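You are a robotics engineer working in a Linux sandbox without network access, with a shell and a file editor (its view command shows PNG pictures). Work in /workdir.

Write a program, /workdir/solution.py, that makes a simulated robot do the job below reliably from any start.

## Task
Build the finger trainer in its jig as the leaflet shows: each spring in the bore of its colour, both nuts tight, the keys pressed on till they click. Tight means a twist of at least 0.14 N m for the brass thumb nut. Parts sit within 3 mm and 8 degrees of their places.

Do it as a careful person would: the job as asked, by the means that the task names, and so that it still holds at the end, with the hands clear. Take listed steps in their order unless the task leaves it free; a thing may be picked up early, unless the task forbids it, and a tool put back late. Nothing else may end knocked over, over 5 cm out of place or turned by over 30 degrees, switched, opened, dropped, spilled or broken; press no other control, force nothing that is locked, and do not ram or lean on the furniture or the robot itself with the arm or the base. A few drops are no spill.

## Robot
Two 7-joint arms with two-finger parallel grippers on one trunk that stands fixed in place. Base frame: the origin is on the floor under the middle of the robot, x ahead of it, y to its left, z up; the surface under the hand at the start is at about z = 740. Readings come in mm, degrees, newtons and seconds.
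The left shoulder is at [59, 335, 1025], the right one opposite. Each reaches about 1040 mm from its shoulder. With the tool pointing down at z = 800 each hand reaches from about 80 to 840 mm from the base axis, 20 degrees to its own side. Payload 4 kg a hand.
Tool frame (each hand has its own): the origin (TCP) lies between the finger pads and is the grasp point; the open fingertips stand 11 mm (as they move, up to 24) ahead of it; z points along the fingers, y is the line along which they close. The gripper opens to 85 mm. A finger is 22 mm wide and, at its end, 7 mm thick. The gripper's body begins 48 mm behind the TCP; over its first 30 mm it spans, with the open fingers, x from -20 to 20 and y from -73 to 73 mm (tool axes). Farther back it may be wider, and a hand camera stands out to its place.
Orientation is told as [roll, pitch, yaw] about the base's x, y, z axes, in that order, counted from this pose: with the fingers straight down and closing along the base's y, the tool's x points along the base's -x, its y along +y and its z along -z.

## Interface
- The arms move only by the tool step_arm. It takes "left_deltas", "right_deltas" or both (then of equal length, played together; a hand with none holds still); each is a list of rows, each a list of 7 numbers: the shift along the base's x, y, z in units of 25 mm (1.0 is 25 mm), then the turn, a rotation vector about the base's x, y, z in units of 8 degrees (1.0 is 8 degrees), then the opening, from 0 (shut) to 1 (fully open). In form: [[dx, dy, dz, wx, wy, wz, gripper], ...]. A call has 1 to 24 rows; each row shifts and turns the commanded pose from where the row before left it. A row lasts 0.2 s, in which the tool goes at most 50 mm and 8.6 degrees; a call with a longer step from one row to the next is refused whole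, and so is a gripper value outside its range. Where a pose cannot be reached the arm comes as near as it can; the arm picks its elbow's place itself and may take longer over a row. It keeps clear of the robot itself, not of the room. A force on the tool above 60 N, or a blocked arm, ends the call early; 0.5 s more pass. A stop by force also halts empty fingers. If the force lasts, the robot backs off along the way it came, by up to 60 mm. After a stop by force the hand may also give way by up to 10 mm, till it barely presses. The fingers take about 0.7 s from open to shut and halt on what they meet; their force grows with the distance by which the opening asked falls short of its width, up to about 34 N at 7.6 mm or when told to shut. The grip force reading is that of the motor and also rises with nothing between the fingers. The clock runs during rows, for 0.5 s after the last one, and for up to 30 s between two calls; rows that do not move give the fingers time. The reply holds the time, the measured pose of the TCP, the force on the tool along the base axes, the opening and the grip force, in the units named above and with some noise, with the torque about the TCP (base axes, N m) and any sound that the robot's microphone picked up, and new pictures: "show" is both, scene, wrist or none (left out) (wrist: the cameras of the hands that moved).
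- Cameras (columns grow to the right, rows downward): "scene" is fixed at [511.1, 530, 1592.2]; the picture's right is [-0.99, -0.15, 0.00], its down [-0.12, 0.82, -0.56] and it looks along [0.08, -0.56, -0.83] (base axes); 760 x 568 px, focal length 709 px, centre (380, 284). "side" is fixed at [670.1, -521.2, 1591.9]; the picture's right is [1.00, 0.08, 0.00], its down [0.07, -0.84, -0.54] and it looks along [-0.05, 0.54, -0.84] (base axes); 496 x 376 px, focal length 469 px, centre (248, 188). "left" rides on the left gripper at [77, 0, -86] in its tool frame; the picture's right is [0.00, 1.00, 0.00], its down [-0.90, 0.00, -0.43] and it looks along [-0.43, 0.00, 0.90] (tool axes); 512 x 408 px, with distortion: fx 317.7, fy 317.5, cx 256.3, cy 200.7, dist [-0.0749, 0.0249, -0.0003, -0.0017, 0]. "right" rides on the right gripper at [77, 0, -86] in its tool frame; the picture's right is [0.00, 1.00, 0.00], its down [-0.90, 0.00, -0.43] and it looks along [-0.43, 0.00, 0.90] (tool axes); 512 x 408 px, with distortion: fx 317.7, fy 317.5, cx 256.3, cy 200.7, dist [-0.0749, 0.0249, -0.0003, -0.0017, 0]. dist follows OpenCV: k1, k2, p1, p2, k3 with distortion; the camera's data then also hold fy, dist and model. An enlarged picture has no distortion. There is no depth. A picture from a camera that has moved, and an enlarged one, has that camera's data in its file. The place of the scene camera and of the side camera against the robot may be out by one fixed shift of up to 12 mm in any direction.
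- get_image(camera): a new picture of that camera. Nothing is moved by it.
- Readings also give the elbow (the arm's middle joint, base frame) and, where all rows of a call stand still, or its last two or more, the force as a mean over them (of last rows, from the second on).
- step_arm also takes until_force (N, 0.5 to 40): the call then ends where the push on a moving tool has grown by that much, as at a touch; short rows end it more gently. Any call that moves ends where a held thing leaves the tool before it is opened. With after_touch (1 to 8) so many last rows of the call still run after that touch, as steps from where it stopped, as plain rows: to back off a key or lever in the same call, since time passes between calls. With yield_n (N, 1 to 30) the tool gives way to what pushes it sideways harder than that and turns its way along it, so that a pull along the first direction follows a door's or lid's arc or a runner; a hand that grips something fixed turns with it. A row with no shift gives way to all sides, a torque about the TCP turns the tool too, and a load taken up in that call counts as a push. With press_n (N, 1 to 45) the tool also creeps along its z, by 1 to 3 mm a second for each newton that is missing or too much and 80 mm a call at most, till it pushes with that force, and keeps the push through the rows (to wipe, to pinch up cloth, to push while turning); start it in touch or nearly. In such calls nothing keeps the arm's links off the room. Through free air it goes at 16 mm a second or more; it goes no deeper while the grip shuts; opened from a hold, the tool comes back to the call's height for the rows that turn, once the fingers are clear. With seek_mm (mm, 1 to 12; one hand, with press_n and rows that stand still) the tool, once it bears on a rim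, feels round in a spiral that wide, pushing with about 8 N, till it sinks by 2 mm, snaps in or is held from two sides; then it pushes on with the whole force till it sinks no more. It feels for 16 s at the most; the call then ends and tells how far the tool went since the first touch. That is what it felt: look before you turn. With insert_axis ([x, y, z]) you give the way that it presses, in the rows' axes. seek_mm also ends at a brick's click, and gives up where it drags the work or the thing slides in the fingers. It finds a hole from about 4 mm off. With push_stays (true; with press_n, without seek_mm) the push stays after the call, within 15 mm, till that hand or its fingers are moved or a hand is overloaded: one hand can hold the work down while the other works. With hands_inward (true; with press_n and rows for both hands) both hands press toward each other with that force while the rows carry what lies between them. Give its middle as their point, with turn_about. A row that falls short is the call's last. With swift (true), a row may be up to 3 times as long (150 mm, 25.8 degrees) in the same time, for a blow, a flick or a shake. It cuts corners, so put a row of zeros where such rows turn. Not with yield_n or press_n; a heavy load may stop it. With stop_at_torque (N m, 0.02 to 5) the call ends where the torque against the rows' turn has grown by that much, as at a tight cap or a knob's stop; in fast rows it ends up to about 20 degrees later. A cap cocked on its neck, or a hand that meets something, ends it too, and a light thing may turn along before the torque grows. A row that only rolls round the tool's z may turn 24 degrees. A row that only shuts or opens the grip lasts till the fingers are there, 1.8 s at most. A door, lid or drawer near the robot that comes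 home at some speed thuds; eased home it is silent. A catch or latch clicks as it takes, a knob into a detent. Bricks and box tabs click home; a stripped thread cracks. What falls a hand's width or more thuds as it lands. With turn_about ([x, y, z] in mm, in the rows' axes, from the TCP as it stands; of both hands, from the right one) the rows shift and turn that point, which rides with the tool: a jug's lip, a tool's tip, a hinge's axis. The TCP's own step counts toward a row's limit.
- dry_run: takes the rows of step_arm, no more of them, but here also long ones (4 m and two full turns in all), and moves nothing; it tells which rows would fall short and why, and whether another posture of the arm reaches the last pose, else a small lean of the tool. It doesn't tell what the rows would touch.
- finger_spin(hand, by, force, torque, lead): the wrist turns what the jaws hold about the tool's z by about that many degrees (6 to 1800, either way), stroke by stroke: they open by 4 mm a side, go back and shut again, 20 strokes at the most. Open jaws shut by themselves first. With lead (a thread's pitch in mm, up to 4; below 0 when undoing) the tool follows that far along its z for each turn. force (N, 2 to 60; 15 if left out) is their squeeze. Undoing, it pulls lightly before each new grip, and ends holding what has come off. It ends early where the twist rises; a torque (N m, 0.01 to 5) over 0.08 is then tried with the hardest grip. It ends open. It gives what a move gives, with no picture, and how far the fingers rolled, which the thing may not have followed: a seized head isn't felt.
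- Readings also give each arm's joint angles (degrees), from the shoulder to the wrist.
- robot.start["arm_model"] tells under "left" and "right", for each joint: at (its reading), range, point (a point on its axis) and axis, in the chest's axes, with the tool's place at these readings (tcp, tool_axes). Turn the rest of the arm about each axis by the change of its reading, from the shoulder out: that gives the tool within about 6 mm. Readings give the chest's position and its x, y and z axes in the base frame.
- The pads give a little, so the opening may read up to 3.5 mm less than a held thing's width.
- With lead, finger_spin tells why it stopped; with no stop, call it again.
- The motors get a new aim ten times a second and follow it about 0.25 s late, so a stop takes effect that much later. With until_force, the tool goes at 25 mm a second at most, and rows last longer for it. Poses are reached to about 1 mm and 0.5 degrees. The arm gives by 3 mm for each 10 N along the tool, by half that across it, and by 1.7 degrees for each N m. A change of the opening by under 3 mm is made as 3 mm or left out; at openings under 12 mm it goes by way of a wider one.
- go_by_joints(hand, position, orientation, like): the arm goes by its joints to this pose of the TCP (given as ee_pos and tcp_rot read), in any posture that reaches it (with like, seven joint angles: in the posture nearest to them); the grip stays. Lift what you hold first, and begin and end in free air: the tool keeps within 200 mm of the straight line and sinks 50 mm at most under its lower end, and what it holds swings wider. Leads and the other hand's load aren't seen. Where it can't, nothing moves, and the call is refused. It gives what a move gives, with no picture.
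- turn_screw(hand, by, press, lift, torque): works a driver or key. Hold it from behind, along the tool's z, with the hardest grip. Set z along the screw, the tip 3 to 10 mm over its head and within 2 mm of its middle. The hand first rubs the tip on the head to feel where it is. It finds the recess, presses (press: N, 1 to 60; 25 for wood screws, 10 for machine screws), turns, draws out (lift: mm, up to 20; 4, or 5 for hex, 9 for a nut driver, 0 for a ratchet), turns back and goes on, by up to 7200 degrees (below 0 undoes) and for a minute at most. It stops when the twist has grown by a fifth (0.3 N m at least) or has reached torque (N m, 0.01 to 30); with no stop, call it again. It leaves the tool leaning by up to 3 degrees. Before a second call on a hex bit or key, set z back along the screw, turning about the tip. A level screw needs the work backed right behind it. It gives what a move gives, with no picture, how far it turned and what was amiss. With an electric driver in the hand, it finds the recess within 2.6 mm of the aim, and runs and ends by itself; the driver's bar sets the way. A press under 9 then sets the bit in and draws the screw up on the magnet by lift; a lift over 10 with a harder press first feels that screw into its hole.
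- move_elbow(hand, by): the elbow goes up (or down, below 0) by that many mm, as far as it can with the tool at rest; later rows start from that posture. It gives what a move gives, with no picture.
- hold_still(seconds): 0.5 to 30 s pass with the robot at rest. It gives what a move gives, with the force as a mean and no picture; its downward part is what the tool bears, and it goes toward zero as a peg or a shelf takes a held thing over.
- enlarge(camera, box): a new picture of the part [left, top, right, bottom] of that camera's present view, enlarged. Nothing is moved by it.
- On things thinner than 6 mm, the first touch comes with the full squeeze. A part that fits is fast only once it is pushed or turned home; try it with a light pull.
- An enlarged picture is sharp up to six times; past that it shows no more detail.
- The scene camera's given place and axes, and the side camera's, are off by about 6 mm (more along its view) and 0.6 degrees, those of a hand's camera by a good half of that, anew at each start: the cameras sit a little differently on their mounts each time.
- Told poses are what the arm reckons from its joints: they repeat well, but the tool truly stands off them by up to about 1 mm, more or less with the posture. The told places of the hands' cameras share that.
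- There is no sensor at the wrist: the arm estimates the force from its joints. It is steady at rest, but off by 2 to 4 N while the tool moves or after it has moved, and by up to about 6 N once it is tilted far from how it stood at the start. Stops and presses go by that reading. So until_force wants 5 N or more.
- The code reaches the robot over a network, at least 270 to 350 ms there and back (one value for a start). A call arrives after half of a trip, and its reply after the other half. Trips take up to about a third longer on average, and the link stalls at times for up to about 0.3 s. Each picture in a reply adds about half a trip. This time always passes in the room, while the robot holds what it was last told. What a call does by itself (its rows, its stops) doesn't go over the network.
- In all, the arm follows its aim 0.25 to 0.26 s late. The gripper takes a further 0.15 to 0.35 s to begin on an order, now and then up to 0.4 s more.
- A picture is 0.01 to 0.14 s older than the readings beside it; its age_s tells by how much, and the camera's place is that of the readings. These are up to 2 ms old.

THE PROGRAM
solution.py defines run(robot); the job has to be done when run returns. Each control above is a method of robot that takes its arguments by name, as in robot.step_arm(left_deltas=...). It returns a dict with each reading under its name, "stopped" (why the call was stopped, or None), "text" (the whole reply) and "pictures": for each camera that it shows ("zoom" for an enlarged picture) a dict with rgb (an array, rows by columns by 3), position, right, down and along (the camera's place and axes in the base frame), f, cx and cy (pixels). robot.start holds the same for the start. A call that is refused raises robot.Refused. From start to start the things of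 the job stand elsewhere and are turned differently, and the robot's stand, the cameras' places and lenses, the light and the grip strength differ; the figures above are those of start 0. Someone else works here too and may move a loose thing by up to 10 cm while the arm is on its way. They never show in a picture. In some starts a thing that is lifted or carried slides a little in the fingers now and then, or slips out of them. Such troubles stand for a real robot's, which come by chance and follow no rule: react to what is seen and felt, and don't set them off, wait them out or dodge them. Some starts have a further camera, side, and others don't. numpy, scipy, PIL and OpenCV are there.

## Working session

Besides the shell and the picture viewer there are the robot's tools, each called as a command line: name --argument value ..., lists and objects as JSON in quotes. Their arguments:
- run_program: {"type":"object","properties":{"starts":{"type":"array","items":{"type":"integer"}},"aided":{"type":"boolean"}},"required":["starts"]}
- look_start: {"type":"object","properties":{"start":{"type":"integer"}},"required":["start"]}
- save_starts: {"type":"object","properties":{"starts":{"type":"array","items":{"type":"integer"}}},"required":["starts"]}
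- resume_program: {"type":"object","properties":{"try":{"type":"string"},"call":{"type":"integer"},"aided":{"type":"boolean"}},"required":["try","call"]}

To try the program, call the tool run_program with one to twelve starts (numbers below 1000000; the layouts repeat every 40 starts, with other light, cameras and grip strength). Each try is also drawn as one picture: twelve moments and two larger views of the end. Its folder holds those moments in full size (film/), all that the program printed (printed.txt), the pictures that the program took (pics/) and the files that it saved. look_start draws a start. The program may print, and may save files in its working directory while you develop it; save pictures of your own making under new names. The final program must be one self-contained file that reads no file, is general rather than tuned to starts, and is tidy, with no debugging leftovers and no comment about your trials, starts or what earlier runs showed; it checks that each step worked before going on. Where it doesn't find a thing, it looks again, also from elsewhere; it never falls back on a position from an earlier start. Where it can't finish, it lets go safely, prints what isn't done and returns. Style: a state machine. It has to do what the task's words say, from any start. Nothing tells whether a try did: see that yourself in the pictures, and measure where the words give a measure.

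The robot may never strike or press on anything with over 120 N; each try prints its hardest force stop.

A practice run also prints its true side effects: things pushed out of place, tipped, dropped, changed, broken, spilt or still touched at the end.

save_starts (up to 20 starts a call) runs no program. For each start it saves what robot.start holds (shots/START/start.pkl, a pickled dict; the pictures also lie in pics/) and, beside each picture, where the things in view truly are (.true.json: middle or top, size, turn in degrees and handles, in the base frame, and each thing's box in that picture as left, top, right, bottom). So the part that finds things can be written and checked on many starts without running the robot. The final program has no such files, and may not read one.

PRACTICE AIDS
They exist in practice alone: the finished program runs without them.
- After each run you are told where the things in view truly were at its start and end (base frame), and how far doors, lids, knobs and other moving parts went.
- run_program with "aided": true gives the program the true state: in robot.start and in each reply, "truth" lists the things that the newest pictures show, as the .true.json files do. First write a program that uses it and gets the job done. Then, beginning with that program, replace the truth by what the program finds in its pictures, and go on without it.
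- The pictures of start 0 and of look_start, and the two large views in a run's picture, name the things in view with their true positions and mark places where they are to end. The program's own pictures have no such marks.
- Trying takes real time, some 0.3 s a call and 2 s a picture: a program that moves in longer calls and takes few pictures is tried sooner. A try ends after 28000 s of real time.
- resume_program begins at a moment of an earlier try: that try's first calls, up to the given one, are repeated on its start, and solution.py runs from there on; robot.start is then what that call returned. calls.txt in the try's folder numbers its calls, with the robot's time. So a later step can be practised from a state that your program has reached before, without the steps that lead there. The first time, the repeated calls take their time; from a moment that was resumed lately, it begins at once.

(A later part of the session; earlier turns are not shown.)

View /workdir/view/a.png

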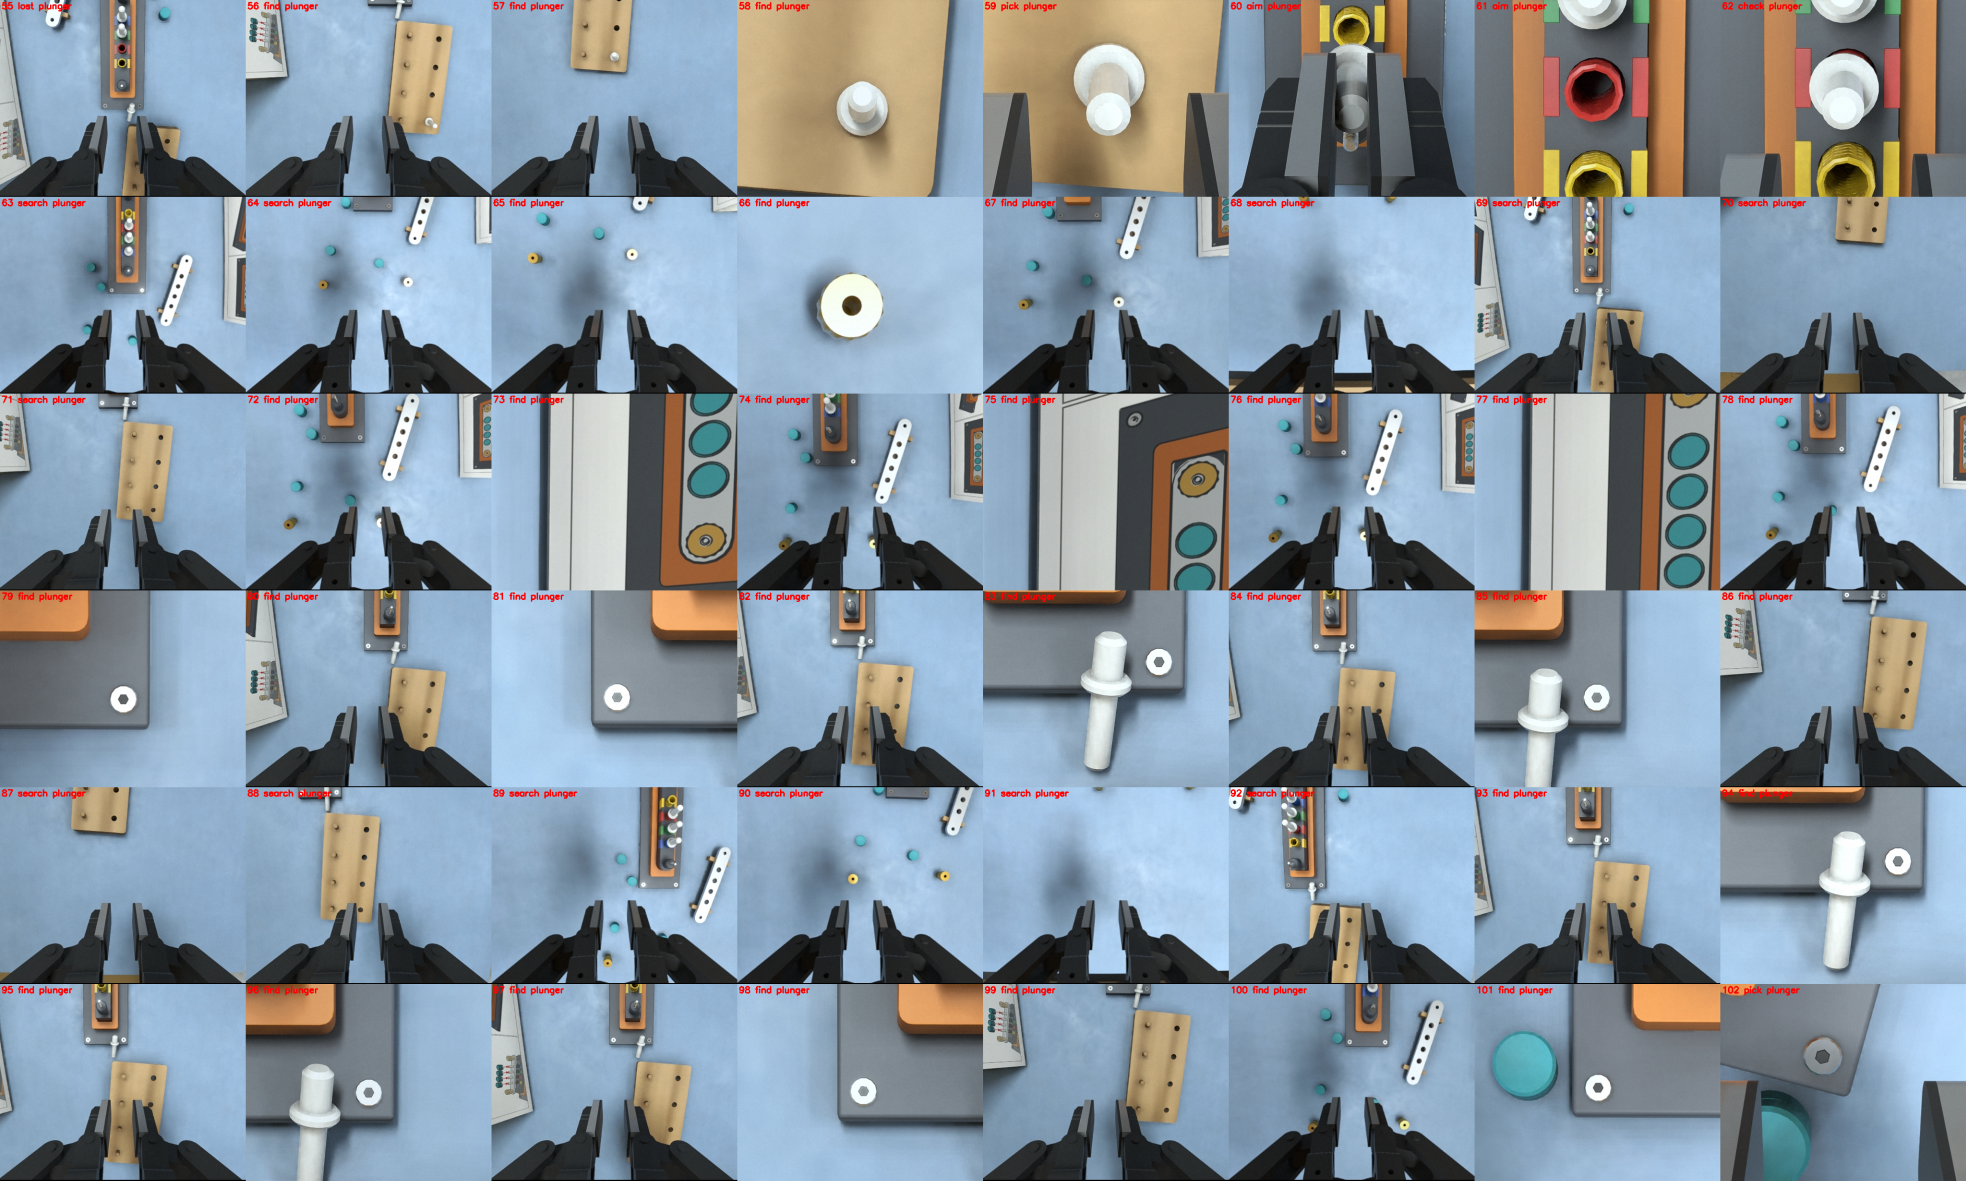

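```bash
cd /workdir && ls && wc -l src/* && cat src/a_geometry.py src/b_vision.py
```

```text
build.sh
cat2.py
core.py
cs.py
devlib.py
dl.py
ed.py
exp.py
exp_lib.py
g1.py
g2.py
holds.py
jigs.json
jigs.py
lm.py
mkstate.py
mont.py
montage.py
old
pics
reach_plate.py
runs
sf.py
shots
slides.py
solution.py
src
start0
state.py
stats.py
t1.py
t2.py
t3.py
t4.py
t5.py
t6.py
t7.py
t8.py
t9.py
tr.py
view
vis.py
  119 src/a_geometry.py
  254 src/b_vision.py
  234 src/c_arm.py
  152 src/d_shapes.py
  288 src/e_parts.py
  116 src/f_planning.py
  447 src/g_job.py
  107 src/z_dev.py
 1717 total
from collections import Counter
from dataclasses import dataclass
from enum import Enum
from itertools import product
from typing import Callable

import cv2
import numpy as np
from scipy.ndimage import gaussian_filter1d
from scipy.spatial.transform import Rotation

# ----------------------------------------------------------------------------
# Geometry.  Lengths are in mm, angles in degrees, poses are 4 x 4 matrices.
# ----------------------------------------------------------------------------

X, Y, Z = np.eye(3)
FINGERS_DOWN = np.diag([-1.0, 1.0, -1.0])


def turn(axis, degrees):
    return Rotation.from_rotvec(unit(axis) * degrees, degrees=True).as_matrix()


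def turn_vector(matrix):
    return Rotation.from_matrix(matrix).as_rotvec(degrees=True)


def unit(vector):
    vector = np.asarray(vector, float)
    return vector / (np.linalg.norm(vector, axis=-1, keepdims=True) + 1e-12)


def norm(vector):
    return float(np.linalg.norm(vector))


def pose(place=(0, 0, 0), axes=None):
    matrix = np.eye(4)
    matrix[:3, 3] = place
    if axes is not None:
        matrix[:3, :3] = axes
    return matrix


def small_pose(six):
    return pose(six[:3], Rotation.from_rotvec(six[3:], degrees=True).as_matrix())


def step_between(start, end):
    """The shift and the turn vector, in the base's axes, from one pose to another."""
    return np.r_[end[:3, 3] - start[:3, 3], turn_vector(end[:3, :3] @ start[:3, :3].T)]


def stepped(start, step):
    return pose(start[:3, 3] + step[:3], small_pose(step)[:3, :3] @ start[:3, :3])


def inverse(matrix):
    return np.linalg.inv(matrix)


def apply(matrix, points):
    return np.asarray(points, float) @ matrix[:3, :3].T + matrix[:3, 3]


def apply_each(matrices, points):
    return np.einsum("cij,nj->cni", matrices[:, :3, :3], points) + matrices[:, None, :3, 3]


def place_of(matrix):
    return matrix[:3, 3].copy()


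def shifted(matrix, shift):
    return pose(shift) @ matrix


def heading(vector):
    return float(np.degrees(np.arctan2(vector[1], vector[0])))


def wrap(degrees):
    return (degrees + 180.0) % 360.0 - 180.0


def angle_between(a, b):
    return float(np.degrees(np.arccos(np.clip(unit(a) @ unit(b), -1, 1))))


def attitude(yaw, pitch=0.0, roll=0.0):
    """Tool axes.  The pitch, about the closing line, leans the wrist to the camera's side."""
    return turn(Z, yaw) @ turn(X, roll) @ turn(Y, -pitch) @ FINGERS_DOWN


def attitude_angles(axes):
    yaw, roll, pitch = Rotation.from_matrix(axes @ FINGERS_DOWN).as_euler("ZXY", degrees=True)
    return np.array([yaw, -pitch, roll])


def corners(where, half_length, half_width, height, foot=0.0):
    return apply(where, list(product((-half_length, half_length), (-half_width, half_width), (foot, height))))


def box_distance(points, where, half_length, half_width, height):
    """How far each point lies outside a box that stands on the table; below 0 inside."""
    local = apply(inverse(where), points)
    beyond = np.stack([abs(local[..., 0]) - half_length, abs(local[..., 1]) - half_width,
                       local[..., 2] - height], -1)
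    return np.linalg.norm(np.maximum(beyond, 0), axis=-1) + np.minimum(beyond.max(-1), 0)


def hidden_by(eye, points, where, low, high):
    """Which of the lines of sight from the eye to the points pass through a box."""
    start = apply(inverse(where), eye)
    rays = apply(inverse(where), points) - start
    rays = np.where(np.abs(rays) < 1e-6, 1e-6, rays)
    a, b = (np.array(low) - start) / rays, (np.array(high) - start) / rays
    enter, leave = np.minimum(a, b).max(-1), np.maximum(a, b).min(-1)
    return (enter < leave) & (enter < 1) & (leave > 0)


# ----------------------------------------------------------------------------
# Pictures, and the fitting of outlines to them
# ----------------------------------------------------------------------------

CAMERA_TILT = 25.49
CAMERA_MOUNT = pose([76.76, 0.0, -86.69], turn(Y, -CAMERA_TILT) @ turn(Z, 90))
CAMERA_SIZE = np.array([512.0, 408.0])
PAD_HALF_WIDTH, PAD_LENGTH, PAD_THICKNESS, PAD_RUBBER = 11.0, 37.35, 6.66, 1.64


def fingertip_reach(opening):
    """How far the fingertips stand ahead of the TCP; they swing on links."""
    return float(np.sqrt(57.49 ** 2 - (opening / 2 - 5.5) ** 2) - 33.3)


def finger_boxes(tool, opening):
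    """Boxes round the pads and their links, each a pose with two opposite corners."""
    half, tip = opening / 2, fingertip_reach(opening)
    return [(tool, (-x, side * (half + inner), tip - back), (x, side * (half + outer), tip - front))
            for x, inner, outer, back, front in ((11.5, 0.6, 8, 38, -0.3), (8, 7, 19, 38, 8), (15, 1, 30, 70, 38))
            for side in (1, -1)]


# Colours are told against the table's mat, which cancels light and colour cast.
# The arguments are logarithms: red over green, blue over green, and brightness.
COLOURS = {
    "mat": lambda r, b, light: (abs(r - b) < 0.11) & (abs(b) < 0.12),
    "orange": lambda r, b, light: (r > 0.47) & (b < -0.52) & (light > -0.7),
    "wood": lambda r, b, light: (r > 0.27) & (r < 0.5) & (b < -0.33) & (b > -0.2 - 1.2 * r),
    "white": lambda r, b, light: (r - b > 0.12) & (r - b < 0.54) & (r > 0) & (light > -0.2),
    "brass": lambda r, b, light: COLOURS["yellow"](r, b, light) | ((r - b > 0.2) & (light > 0.35)),
    "teal": lambda r, b, light: (r < -0.27) & (abs(b + 0.07) < 0.2),
    "yellow": lambda r, b, light: (r > 0.1) & (r < 0.48) & (b < -0.24 - 1.2 * r),
    "red": lambda r, b, light: (r > 0.55) & (b > -0.1 - 0.5 * r),
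    "green": lambda r, b, light: (r < 0.05) & (b < -0.3),
    "blue": lambda r, b, light: b > 0.14,
}


class View:
    """A picture of a hand's camera, with the camera's and the tool's pose."""

    def __init__(self, picture, mount, opening, mat=None):
        self.rgb, self.mat = picture["rgb"], mat
        self.focal = np.array([picture["f"], picture.get("fy", picture["f"])], float)
        self.centre = np.array([picture["cx"], picture["cy"]], float) - 0.5
        self.distortion = np.array(picture.get("dist", np.zeros(5)), float)
        axes = np.stack([picture["right"], picture["down"], picture["along"]], 1)
        told = pose(picture["position"], Rotation.from_matrix(axes).as_matrix())
        self.tool = told @ inverse(CAMERA_MOUNT)
        self.camera = self.tool @ mount
        self.opening, self.screens = opening, finger_boxes(self.tool, opening)
        self.smooth = cv2.GaussianBlur(self.rgb.astype(np.float32), (0, 0), 1.0)
        self.light = cv2.GaussianBlur((self.rgb.astype(np.float32) / 255) ** 2.2, (0, 0), 1.0)

    @property
    def eye(self):
        return place_of(self.camera)

    def project(self, points):
        seen = apply(inverse(self.camera), points)
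        depth = np.maximum(seen[..., 2], 1.0)
        x, y = np.clip(seen[..., 0] / depth, -2, 2), np.clip(seen[..., 1] / depth, -2, 2)
        k1, k2, p1, p2, _ = self.distortion
        r2 = x * x + y * y
        gain = 1 + k1 * r2 + k2 * r2 * r2
        bent = np.stack([x * gain + 2 * p1 * x * y + p2 * (r2 + 2 * x * x),
                         y * gain + p1 * (r2 + 2 * y * y) + 2 * p2 * x * y], -1)
        return self.centre + self.focal * bent

    def point_at(self, pixels, height):
        """Where the rays of these pixels meet the level plane at that height."""
        bent = (np.asarray(pixels, float) - self.centre) / self.focal
        straight = bent
        for _ in range(4):
            r2 = (straight ** 2).sum(-1, keepdims=True)
            straight = bent / (1 + self.distortion[0] * r2 + self.distortion[1] * r2 * r2)
        rays = np.concatenate([straight, np.ones_like(straight[..., :1])], -1) @ self.camera[:3, :3].T
        return self.eye + rays * (height - self.eye[2]) / np.minimum(rays[..., 2:], -0.05)

    def scale_at(self, point):
        """Pixels for each mm at that point."""
        return self.focal[0] / max(apply(inverse(self.camera), point)[2], 1.0)

    def shows(self, points, margin=4):
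        """Which points lie in the picture, and not behind the fingers or what they hold."""
        pixels = self.project(points)
        size = np.array(self.rgb.shape[1::-1])
        inside = ((pixels > margin) & (pixels < size - margin)).all(-1)
        for box in self.screens:
            inside &= ~hidden_by(self.eye, points, *box)
        return inside

    def sample(self, image, pixels):
        """Values of an image of this view at pixels of any shape (..., 2)."""
        flat = pixels.reshape(-1, 2).astype(np.float32)
        rows = -(-len(flat) // 1024)
        padded = np.zeros((rows * 1024, 2), np.float32)
        padded[:len(flat)] = flat
        values = cv2.remap(image, padded.reshape(rows, 1024, 2), None, cv2.INTER_LINEAR,
                           borderMode=cv2.BORDER_REPLICATE)
        return values.reshape(rows * 1024, -1)[:len(flat)].reshape(pixels.shape[:-1] + image.shape[2:])

    @property
    def free_rows(self):
        """How many of the picture's rows, from its top, are clear of the fingers."""
        corner = apply(self.tool, [PAD_HALF_WIDTH, 0, fingertip_reach(self.opening)])
        return int(np.clip(self.project(corner)[1] - 5, 1, len(self.rgb)))

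    def mat_colour(self):
        tones = np.log(self.smooth[:self.free_rows:2, ::2].reshape(-1, 3) + 4)
        blueness = tones[:, 2] - tones[:, 0]
        return np.median(tones[abs(blueness - np.percentile(blueness, 70)) < 0.1], 0)

    def is_colour(self, name, values):
        red, green, blue = np.moveaxis(np.log(values + 4) - self.mat, -1, 0)
        return COLOURS[name](red - green, blue - green, green)

    def mask(self, name):
        return self.is_colour(name, self.smooth)

    def share(self, name, points):
        """The share of the points in view that have this colour."""
        points = points[self.shows(points, 1)]
        if len(points) == 0:
            return 0.0
        return float(self.is_colour(name, self.sample(self.smooth, self.project(points))).mean())

    def covered_by(self, points, margin=0.0):
        """A mask of the pixels that the points' hull takes up, widened by a margin in mm."""
        hull = cv2.convexHull(np.round(self.project(points)).astype(np.int32))
        mask = np.zeros(self.rgb.shape[:2], np.uint8)
        cv2.fillConvexPoly(mask, hull, 1)
        cv2.polylines(mask, [hull], True, 1, 1 + int(2 * margin * self.scale_at(points.mean(0))))
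        return mask > 0


def line(start, end, count):
    """Points of an edge, each with the edge's direction: an array (count, 2, 3)."""
    start, end = np.array(start, float), np.array(end, float)
    along = (np.arange(count)[:, None] + 0.5) / count
    return np.stack([start + (end - start) * along, np.tile(unit(end - start), (count, 1))], 1)


def arc(centre, radius, count, middle=0.0, half_span=180.0):
    angles = np.radians(middle + half_span * (2 * (np.arange(count) + 0.5) / count - 1))
    cos, sin, flat = np.cos(angles), np.sin(angles), np.zeros(count)
    return np.stack([np.array(centre, float) + radius * np.stack([cos, sin, flat], 1),
                     np.stack([-sin, cos, flat], 1)], 1)


def edges_in_view(view, outline, where):
    """The outline's points in the part's own axes that this view can show."""
    edges = np.concatenate(outline(apply(inverse(where), view.eye)))
    return edges[view.shows(apply(where, edges[:, 0]))]


def pixel_normals(view, edges, where):
    pixels = view.project(apply(where, edges[:, 0]))
    along = unit(view.project(apply(where, edges[:, 0] + 0.1 * edges[:, 1])) - pixels)
    return pixels, np.stack([along[:, 1], -along[:, 0]], 1)


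def nearest_edges(view, pixels, normals, reach):
    """For each pixel, the strongest edge within reach along its normal."""
    reach = max(3, int(reach))
    steps = np.arange(-reach - 3, reach + 4)
    along = np.stack([-normals[:, 1], normals[:, 0]], 1)
    grid = (pixels[:, None, None] + normals[:, None, None] * steps[None, :, None, None]
            + along[:, None, None] * np.arange(-2, 3)[None, None, :, None])
    profile = view.sample(view.light, grid).mean(2)
    slope = np.linalg.norm(gaussian_filter1d(profile, 1.0, axis=1, order=1), axis=2)
    contrast = 116 * slope / (gaussian_filter1d(profile.mean(2), 2.0, axis=1) + 0.004) ** 0.55
    merit = np.sqrt(contrast) * np.exp(-0.5 * (steps / reach) ** 2)
    merit[:, 1:-1] *= (slope[:, 1:-1] >= slope[:, 2:]) & (slope[:, 1:-1] >= slope[:, :-2])
    merit[:, :3] = merit[:, -3:] = 0
    rows, best = np.arange(len(pixels)), merit.argmax(1).clip(1, len(steps) - 2)
    before, peak, after = (slope[rows, best + k] for k in (-1, 0, 1))
    offset = steps[best] + np.clip(0.5 * (before - after) / (before - 2 * peak + after - 1e-12), -1, 1)
    return pixels + normals * offset[:, None], (merit[rows, best] > 0) & (contrast[rows, best] > 1.0)


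def best_match(view, outline, guess, candidates, slack=0.35):
    """Of the candidate poses, the one whose outline lies best on the picture's edges."""
    edges = edges_in_view(view, outline, guess)
    if len(edges) < 8:
        return guess
    blur = max(1.0, slack * view.scale_at(place_of(guess)))
    tone = cv2.GaussianBlur(view.smooth, (0, 0), blur)
    slopes = [cv2.Sobel(tone, cv2.CV_32F, *order) * blur / 8 for order in ((1, 0), (0, 1))]
    _, normals = pixel_normals(view, edges, guess)
    pixels = view.project(apply_each(candidates, edges[:, 0]))
    gx, gy = (view.sample(slope, pixels) for slope in slopes)
    across = np.linalg.norm(gx * normals[:, :1] + gy * normals[:, 1:], axis=-1)
    along = np.linalg.norm(gx * normals[:, 1:] - gy * normals[:, :1], axis=-1)
    merit = np.maximum(across - along, 0) / (across + 6.0)
    return candidates[merit.mean(1).argmax()]


def pose_grid(guess, pivot, *ranges):
    """Poses round a guess; each range is (which of the six freedoms, reach, step)."""
    axes = [np.arange(-round(reach / step), round(reach / step) + 1) * step for _, reach, step in ranges]
    mesh = np.stack(np.meshgrid(*axes, indexing="ij"), -1).reshape(-1, len(ranges))
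    six = np.zeros((len(mesh), 6))
    six[:, [freedom for freedom, _, _ in ranges]] = mesh
    moves = np.tile(np.eye(4), (len(mesh), 1, 1))
    moves[:, :3, 3] = six[:, :3]
    moves[:, :3, :3] = Rotation.from_rotvec(six[:, 3:], degrees=True).as_matrix()
    return pivot @ moves @ inverse(pivot) @ guess


def fit_outline(sightings, guess, spread, pivot=None, reaches=(1.2, 0.8, 0.5, 0.4)):
    """Refines a pose so that outlines lie on the edges of their pictures.

    sightings are pairs of a view and an outline.  spread tells how far the pose
    may be off, as three shifts and three turns in the pivot's axes.  Returns
    the pose and the share of the outline that found its edge.
    """
    pivot = guess if pivot is None else pivot
    stiffness = 1 / np.maximum(np.asarray(spread, float), 1e-3) ** 2
    six = np.zeros(6)

    def moved(by):
        return pivot @ small_pose(by) @ inverse(pivot) @ guess

    for reach in reaches:
        pairs, total = [], 0
        for view, outline in sightings:
            edges = edges_in_view(view, outline, moved(six))
            if len(edges) == 0:
                continue
            scale = view.scale_at(apply(moved(six), edges[:, 0].mean(0)))
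            pixels, normals = pixel_normals(view, edges, moved(six))
            found, good = nearest_edges(view, pixels, normals, reach * scale)
            pairs.append((view, edges[good, 0], found[good], normals[good] / scale))
            close = max(0.25, 0.9 / scale)
            total += len(edges)
        if sum(len(points) for _, points, _, _ in pairs) < 8:
            return guess, 0.0

        def misses(by):
            where = moved(by)
            return np.concatenate([((view.project(apply(where, points)) - found) * normals).sum(1)
                                   for view, points, found, normals in pairs])

        for width in (reach / 2, reach / 3, reach / 3):
            miss = misses(six)
            slope = np.stack([(misses(six + 1e-3 * step) - miss) / 1e-3 for step in np.eye(6)], 1)
            weight = 1 / (1 + (miss / width) ** 2) ** 2 / 0.2 ** 2
            six = six - np.linalg.solve(slope.T @ (slope * weight[:, None]) + np.diag(stiffness),
                                        slope.T @ (weight * miss) + stiffness * six)
    return moved(six), float((np.abs(misses(six)) < close).sum() / total)
```

```bash
cd /workdir && cat src/c_arm.py src/d_shapes.py
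```

```text
# ----------------------------------------------------------------------------
# An arm with its gripper and its camera
# ----------------------------------------------------------------------------

FULL_OPENING = 85.0
WRIST_TO_TCP = 309.5
EASY_REACH, FULL_REACH = 714.0, 726.0
WORK_PITCH = -18.0
STILL = np.zeros(6)


def finger_outline(opening):
    """The edges of both pads as their camera sees them, in the tool's axes."""
    half, tip, x = opening / 2, fingertip_reach(opening), PAD_HALF_WIDTH
    root, corner = tip - PAD_LENGTH, tip - 3.5
    edges = []
    for side in (1, -1):
        face, rubber, back = (side * (half + depth) for depth in (0.05, PAD_RUBBER, PAD_THICKNESS))
        edges += [line((x, back, tip - 5), (x, back, root + 2), 14),
                  line((x, rubber, tip - 5), (x, rubber, root + 2), 10),
                  line((-x, face, tip - 6), (-x, face, root + 2), 14),
                  line((-5, face, tip), (5, face, tip), 6),
                  line((x, rubber, corner), (x, back - side, corner), 7),
                  line((x, rubber + side, root), (x, back - side, root), 5)]
    return lambda eye: edges


def hand_points(opening):
    """Points on the skin of the fingers, the gripper's body and the camera, in the tool's axes."""
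    half, tip = opening / 2, fingertip_reach(opening)
    points = []
    for back in (0, 5, 12, 20, 30, 40, 50, 60, 72, 84, 96):
        outer = min(half + 7 + 0.46 * max(back - 4, 0), 73)
        thick = PAD_HALF_WIDTH if back < 40 else 20
        points += [(x * thick, side * y, tip - back) for x in (-1, -0.5, 0, 0.5, 1) for side in (1, -1)
                   for y in (half, (half + outer) / 2, outer)]
    points += [point for z in (-92, -120, -150) for point in arc((0, 0, z), 43, 16)[:, 0]]
    return np.concatenate([points, corners(CAMERA_MOUNT, 15, 15, 0, -30)])


class Arm:
    def __init__(self, rig, name):
        self.rig, self.name = rig, name
        self.side = 1 if name == "left" else -1
        self.mount, self.mat = CAMERA_MOUNT, None
        self.lens = rig.robot.start["pictures"][name]
        self.asked_opening = min(FULL_OPENING, self.read("grip_width"))
        self.offset = place_of(self.view(self.lens).tool) - self.read("ee_pos")
        model = rig.robot.start["arm_model"][name]
        self.shoulder = np.array(model["point"][1]) + rig.robot.start["chest position"]
        self.aim, self.free_moves = self.tool, 0

    # Readings

    def read(self, what):
        value = self.rig.readings[f"{self.name}_{what}"]
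        return np.array(value, float) if isinstance(value, (list, tuple)) else value

    @property
    def tool(self):
        axes = Rotation.from_euler("xyz", self.read("tcp_rot"), degrees=True).as_matrix()
        return pose(self.read("ee_pos") + self.offset, axes @ FINGERS_DOWN)

    @property
    def opening(self):
        return self.read("grip_width")

    # Reach

    def to_wrist(self, tool):
        return apply(tool, [0, 0, -WRIST_TO_TCP]) - self.shoulder

    def stretch(self, tool):
        return norm(self.to_wrist(tool))

    def twist(self, tool):
        """About how far the last joint stands from its middle at that pose."""
        return wrap(attitude_angles(tool[:3, :3])[0] - heading(self.to_wrist(tool)) - 180)

    def reaches(self, tool):
        return self.stretch(tool) < FULL_REACH and abs(self.twist(tool)) < 152

    def drawn_in(self, tool, reach=EASY_REACH):
        """The pose, shifted level toward the shoulder as far as the reach demands."""
        wrist = self.to_wrist(tool)
        excess = norm(wrist[:2]) - np.sqrt(max(reach ** 2 - wrist[2] ** 2, 0))
        return shifted(tool, -unit(wrist * [1, 1, 0]) * max(excess, 0))

    # Motion

    def play(self, steps, loaded=False, **options):
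        """Plays steps (a shift and a turn vector each); tells why it was stopped, or None.

        loaded says that the tool bears on something, and so stays behind its aim.
        """
        for first in range(0, len(steps), 24):
            batch = steps[first:first + 24]
            rows = [[*map(float, step / [25, 25, 25, 8, 8, 8]), self.asked_opening / FULL_OPENING] for step in batch]
            stopped = self.rig.call("step_arm", **{f"{self.name}_deltas": rows}, **options)
            for step in batch:
                self.aim = stepped(self.aim, step)
            if stopped or not loaded:
                self.follow_aim(afresh=bool(stopped) or "press_n" in options)
            if stopped:
                return stopped
        return None

    def follow_aim(self, afresh):
        """Keeps track of the commanded pose, round which the readings scatter."""
        gap = step_between(self.aim, self.tool)
        self.free_moves = 0 if afresh or abs(gap).max() > 2 else self.free_moves + 1
        self.aim = stepped(self.aim, gap / min(self.free_moves + 1, 5))

    def steps_to(self, poses, speed):
        steps, here, start = [], self.aim, attitude_angles(self.aim[:3, :3])
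        wound = self.side * (160 - self.read("joint angles")[6])
        start[0] = wound + wrap(start[0] - wound)
        for goal in poses:
            end = attitude_angles(goal[:3, :3])
            end[0] = heading(self.to_wrist(goal)) + self.side * 180 + self.twist(goal)
            origin, way = place_of(here), place_of(goal) - place_of(here)
            count = int(np.ceil(max(norm(way) / (speed * 0.2), np.abs(end - start).sum() / 8.0, 1)))
            for share in np.arange(1, count + 1) / count:
                then = pose(origin + share * way, attitude(*(start + share * (end - start))))
                then = self.drawn_in(then, FULL_REACH + 2)
                steps.append(step_between(here, then))
                here = then
            start = end
        return steps

    def go(self, *poses, speed=170.0, rest=0, **options):
        """Goes in straight lines through the poses, at a speed in mm a second."""
        return self.play(self.steps_to(poses, speed) + [STILL] * rest, **options)

    def shift(self, by, speed=60.0, rest=0, **options):
        count = int(np.ceil(max(norm(by) / (speed * 0.2), 1)))
        return self.play([np.r_[by, 0, 0, 0] / count] * count + [STILL] * rest, **options)

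    def travel(self, goal, height):
        """Goes up to a height, across, and down to the goal."""
        over = [self.drawn_in(shifted(end, Z * (height - end[2, 3])))
                for end in (self.aim, goal) if end[2, 3] < height - 1]
        return self.go(*over, goal, rest=1)

    def miss(self, goal):
        """How far the fingertips are from where a pose would have them."""
        tip = Z * fingertip_reach(self.opening)
        return apply(self.tool, tip) - apply(goal, tip)

    def settle(self, goal, speed=70.0, within=0.35):
        """Goes to a pose, and corrects till the fingertips are close to it in the level."""
        stopped = self.go(goal, speed=speed, rest=1)
        for _ in range(3):
            miss = self.miss(goal)
            if stopped or norm(miss[:2]) < within:
                break
            stopped = self.play([np.r_[-0.7 * miss, 0, 0, 0]])
        return stopped

    def grip(self, opening):
        self.asked_opening = float(np.clip(opening, 0, FULL_OPENING))
        return self.play([STILL])

    def spin(self, degrees, lead, force, torque):
        """Turns what is between the jaws, stroke by stroke; tells why it stopped, or None."""
        stopped = self.rig.call("finger_spin", hand=self.name, by=degrees, lead=lead, force=force, torque=torque)
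        self.asked_opening = self.opening
        self.follow_aim(afresh=True)
        return stopped

    # Camera

    def over(self, eye, axes=None):
        """The tool's pose that brings the camera to a place, or as near as the arm reaches."""
        axes = attitude(90 * self.side, WORK_PITCH) if axes is None else axes
        return self.drawn_in(pose(eye - axes @ place_of(self.mount), axes))

    def view(self, picture):
        return View(picture, self.mount, self.opening, self.mat)

    def look(self):
        """A whole picture; it has to show mostly the mat, which sets the colours."""
        view = self.view(self.rig.robot.get_image(camera=self.name)["pictures"][self.name])
        view.mat = self.mat = view.mat_colour()
        return view

    def look_at(self, points, margin=0.0):
        """An enlarged picture that holds the points, with a margin in mm."""
        seen = apply(inverse(self.tool @ self.mount), np.reshape(points, (-1, 3)))
        depth = np.maximum(seen[:, 2:], 20.0)
        pixels = self.lens["f"] * seen[:, :2] / depth + [self.lens["cx"], self.lens["cy"]]
        rim = self.lens["f"] * margin / depth
        low, high = (pixels - rim).min(0), (pixels + rim).max(0)
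        half = np.clip(((high - low) / CAMERA_SIZE).max(), 1 / 6, 0.98) * CAMERA_SIZE / 2
        middle = np.clip((low + high) / 2, half, CAMERA_SIZE - half)
        box = [int(round(edge)) for edge in np.r_[middle - half, middle + half]]
        return self.view(self.rig.robot.enlarge(camera=self.name, box=box)["pictures"]["zoom"])

    def calibrate(self):
        """Finds how the camera sits on its mount from the fingers; tells if that worked."""
        views = []
        for opening, sides in ((FULL_OPENING, [(1,), (-1,)]), (22.0, [(1, -1)])):
            self.grip(opening)
            tip = fingertip_reach(opening)
            for shown in sides:
                pads = list(product((-PAD_HALF_WIDTH, PAD_HALF_WIDTH), np.multiply(shown, opening / 2 + 4),
                                    (tip, tip - 34)))
                views.append(self.look_at(apply(self.tool, pads), 9))
        sightings = [(view, finger_outline(view.opening)) for view in views]
        for view in views:
            view.camera, view.screens = CAMERA_MOUNT, []
        grid = pose_grid(np.eye(4), CAMERA_MOUNT, (0, 10, 0.5), (1, 10, 0.5), (2, 10, 2.5))
        fingers, quality = fit_outline(sightings, best_match(*sightings[-1], np.eye(4), grid),
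                                       [5, 5, 5, 0.5, 0.5, 0.5], CAMERA_MOUNT, (1.5, 1.2, 0.8, 0.5, 0.4, 0.3))
        self.mount = inverse(fingers) @ CAMERA_MOUNT
        return quality > 0.75


class Rig:
    """The robot with its newest readings."""

    def __init__(self, robot):
        self.robot = robot
        self.readings = robot.start
        self.clicked = False
        self.arms = self.left, self.right = Arm(self, "left"), Arm(self, "right")

    def call(self, control, **arguments):
        self.readings = getattr(self.robot, control)(**arguments)
        sounds = [row for row in self.readings["text"].splitlines() if row.startswith("heard")]
        self.clicked |= any("snap" in sound or "click" in sound for sound in sounds)
        return self.readings["stopped"]


# ----------------------------------------------------------------------------
# The parts' shapes.  Each has its origin in the middle of its foot and z up;
# the x of the long ones points to the round end.  The jig's origin is on the
# floor of its pocket.  An outline gives the edges that show from a place.
# ----------------------------------------------------------------------------

JIG_FLOOR, JIG_DEPTH = 10.0, 14.0
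JIG_BASE, JIG_BLOCK = (115.0, 40.0, 0.0), (90.0, 22.0, JIG_DEPTH)
FRAME_HEIGHT, POST_TOP, STUD_TOP, STUD_X = 34.0, 53.0, 70.0, 66.0
BORES = {"yellow": -33.0, "red": -11.0, "green": 11.0, "blue": 33.0}
PLATE_THICKNESS = 6.0
TRAY_HEIGHT = 16.0
TRAINER = (78.0, 12.0, 88.0)


def rim(eye, radius, z, count, far=False, half_span=75.0, x=0.0):
    """The stretch of a level circle that faces the eye, or lies away from it."""
    return arc((x, 0, z), radius, count, heading(eye - x * X) + 180 * far, half_span)


def flanks(eye, radius, low, high, count, x=0.0):
    """The two lines at which an upright cylinder ends as seen from the eye."""
    distance = norm((eye - x * X)[:2])
    if distance < 1.5 * radius:
        return []
    spots = [x * X + turn(Z, heading(eye - x * X) + side * np.degrees(np.arccos(radius / distance))) @ X * radius
             for side in (1, -1)]
    return [line(spot + low * Z, spot + high * Z, count) for spot in spots]


def jig_outline(eye):
    z = JIG_DEPTH
    edges = [line((-78.65, -10, z), (-78.65, 10, z), 8), arc((STUD_X, 0, z), 12.65, 12, 0, 85)]
    for side in (1, -1):
        edges += [line((-84, side * 22, z), (84, side * 22, z), 20),
                  line((side * 90, -16, z), (side * 90, 16, z), 10),
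                  line((-75, side * 12.65, z), (64, side * 12.65, z), 20)]
    return edges


def label_outline(x):
    """The coloured strips on either side of a bore."""
    z, edges = FRAME_HEIGHT + 0.2, []
    for side in (1, -1):
        edges.append(line((x - 6, side * 8.5, z), (x + 6, side * 8.5, z), 4))
        edges += [line((x + end, side * 9, z), (x + end, side * 12, z), 1) for end in (7, -7)]
    return edges


def bore_outline(eye, x=0.0):
    return [arc((x, 0, FRAME_HEIGHT), 6.92, 16), *label_outline(x)]


def post_outline(eye, x):
    return [*flanks(eye, 2.45, POST_TOP + 8, STUD_TOP - 2, 4, x), rim(eye, 8.0, POST_TOP - 1.5, 8, far=True, x=x)]


def frame_top_outline(eye, bore=bore_outline):
    z, far = FRAME_HEIGHT, -12 * np.sign(eye[1])
    edges = [line((-78, -11, z), (-78, 11, z), 6)]
    for x in BORES.values():
        edges += bore(eye, x)
    for side in (1, -1):
        edges += [line((side * 42, far, z), (side * 58, far, z), 5), *post_outline(eye, side * STUD_X)]
    return edges


def side_label_outline(eye):
    """The coloured patches on the frame's side, where that side shows."""
    near, z, edges = 12.2 * np.sign(eye[1]), FRAME_HEIGHT, []
    for x in BORES.values():
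        edges += [line((x - 6, near, z - 12), (x + 6, near, z - 12), 4)]
        edges += [line((x + end, near, z - 11), (x + end, near, z - 1), 3) for end in (7, -7)]
    return edges if abs(eye[1]) > 45 else []


def frame_outline(eye):
    near = 12.2 * np.sign(eye[1])
    foot = [line((-70, near, 0), (60, near, 0), 20)] if abs(eye[1]) > 30 else []
    return frame_top_outline(eye) + side_label_outline(eye) + foot


def filled_frame_outline(eye):
    """The frame with springs and plungers in it, which hide the bores and the far strips."""
    sides = (1, -1) if abs(eye[1]) < 25 else (np.sign(eye[1]),)
    edges = side_label_outline(eye)
    for x in BORES.values():
        edges += [line((x + end, side * 9, FRAME_HEIGHT), (x + end, side * 12, FRAME_HEIGHT), 2)
                  for side in sides for end in (7, -7)]
        edges.append(rim(eye, 4.0, 76.5, 6, far=True, half_span=90, x=x))
    for x in (STUD_X, -STUD_X):
        edges += [arc((x, 0, STUD_TOP - 0.5), 2.2, 10), *flanks(eye, 2.45, POST_TOP + 3, STUD_TOP - 2, 4, x)]
    return edges


def built_outline(eye):
    """The frame with the plate on it, from one side."""
    near, top = 12.1 * np.sign(eye[1]), POST_TOP + PLATE_THICKNESS
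    return [*side_label_outline(eye), line((-62, near, POST_TOP), (62, near, POST_TOP), 30),
            *(line((side * 46, -near, top), (side * 55, -near, top), 5) for side in (1, -1))]


def plate_edge_outline(eye):
    z, edges = PLATE_THICKNESS, []
    for side in (1, -1):
        edges += [line((-62, side * 12.1, z), (62, side * 12.1, z), 24),
                  arc((side * STUD_X, 0, z), 12.0, 12, 90 - side * 90, 70)]
    return edges


def plate_outline(eye):
    holes = [arc((x, 0, PLATE_THICKNESS), 4.78, 14) for x in BORES.values()]
    holes += [arc((side * STUD_X, 0, PLATE_THICKNESS), 3.15, 10) for side in (1, -1)]
    return holes + plate_edge_outline(eye)


def stud_outline(eye):
    """A stud as it stands out of the plate; the origin is that of the frame, under the stud."""
    plate_top = POST_TOP + PLATE_THICKNESS
    return [rim(eye, 2.45, STUD_TOP - 0.8, 10, far=True, half_span=90),
            *flanks(eye, 2.45, plate_top + 2, STUD_TOP - 1, 5), rim(eye, 3.15, plate_top, 8)]


def spring_top_outline(eye):
    return [rim(eye, 6.35, 39.2, 16, far=True, half_span=100), arc((0, 0, 39.2), 4.85, 16)]


def spring_outline(eye):
    return [*spring_top_outline(eye), rim(eye, 6.35, 0.8, 14), *flanks(eye, 6.2, 3, 37, 8)]


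def plunger_top_outline(eye):
    return [rim(eye, 4.0, 40.5, 12, far=True, half_span=90), *flanks(eye, 4.0, 24, 39, 6)]


def plunger_outline(eye):
    return [*plunger_top_outline(eye), rim(eye, 7.45, 12.5, 18, half_span=95)]


def nut_top_outline(eye):
    return [arc((0, 0, 24), 9.0, 24), arc((0, 0, 24), 2.8, 14)]


def nut_outline(eye):
    return [*nut_top_outline(eye), rim(eye, 7.0, 0.3, 8, half_span=50)]


def key_outline(eye):
    return [rim(eye, 9.5, 13.0, 18, far=True, half_span=85), rim(eye, 9.5, 0.4, 18, half_span=80),
            *flanks(eye, 9.5, 1, 12, 4)]
```

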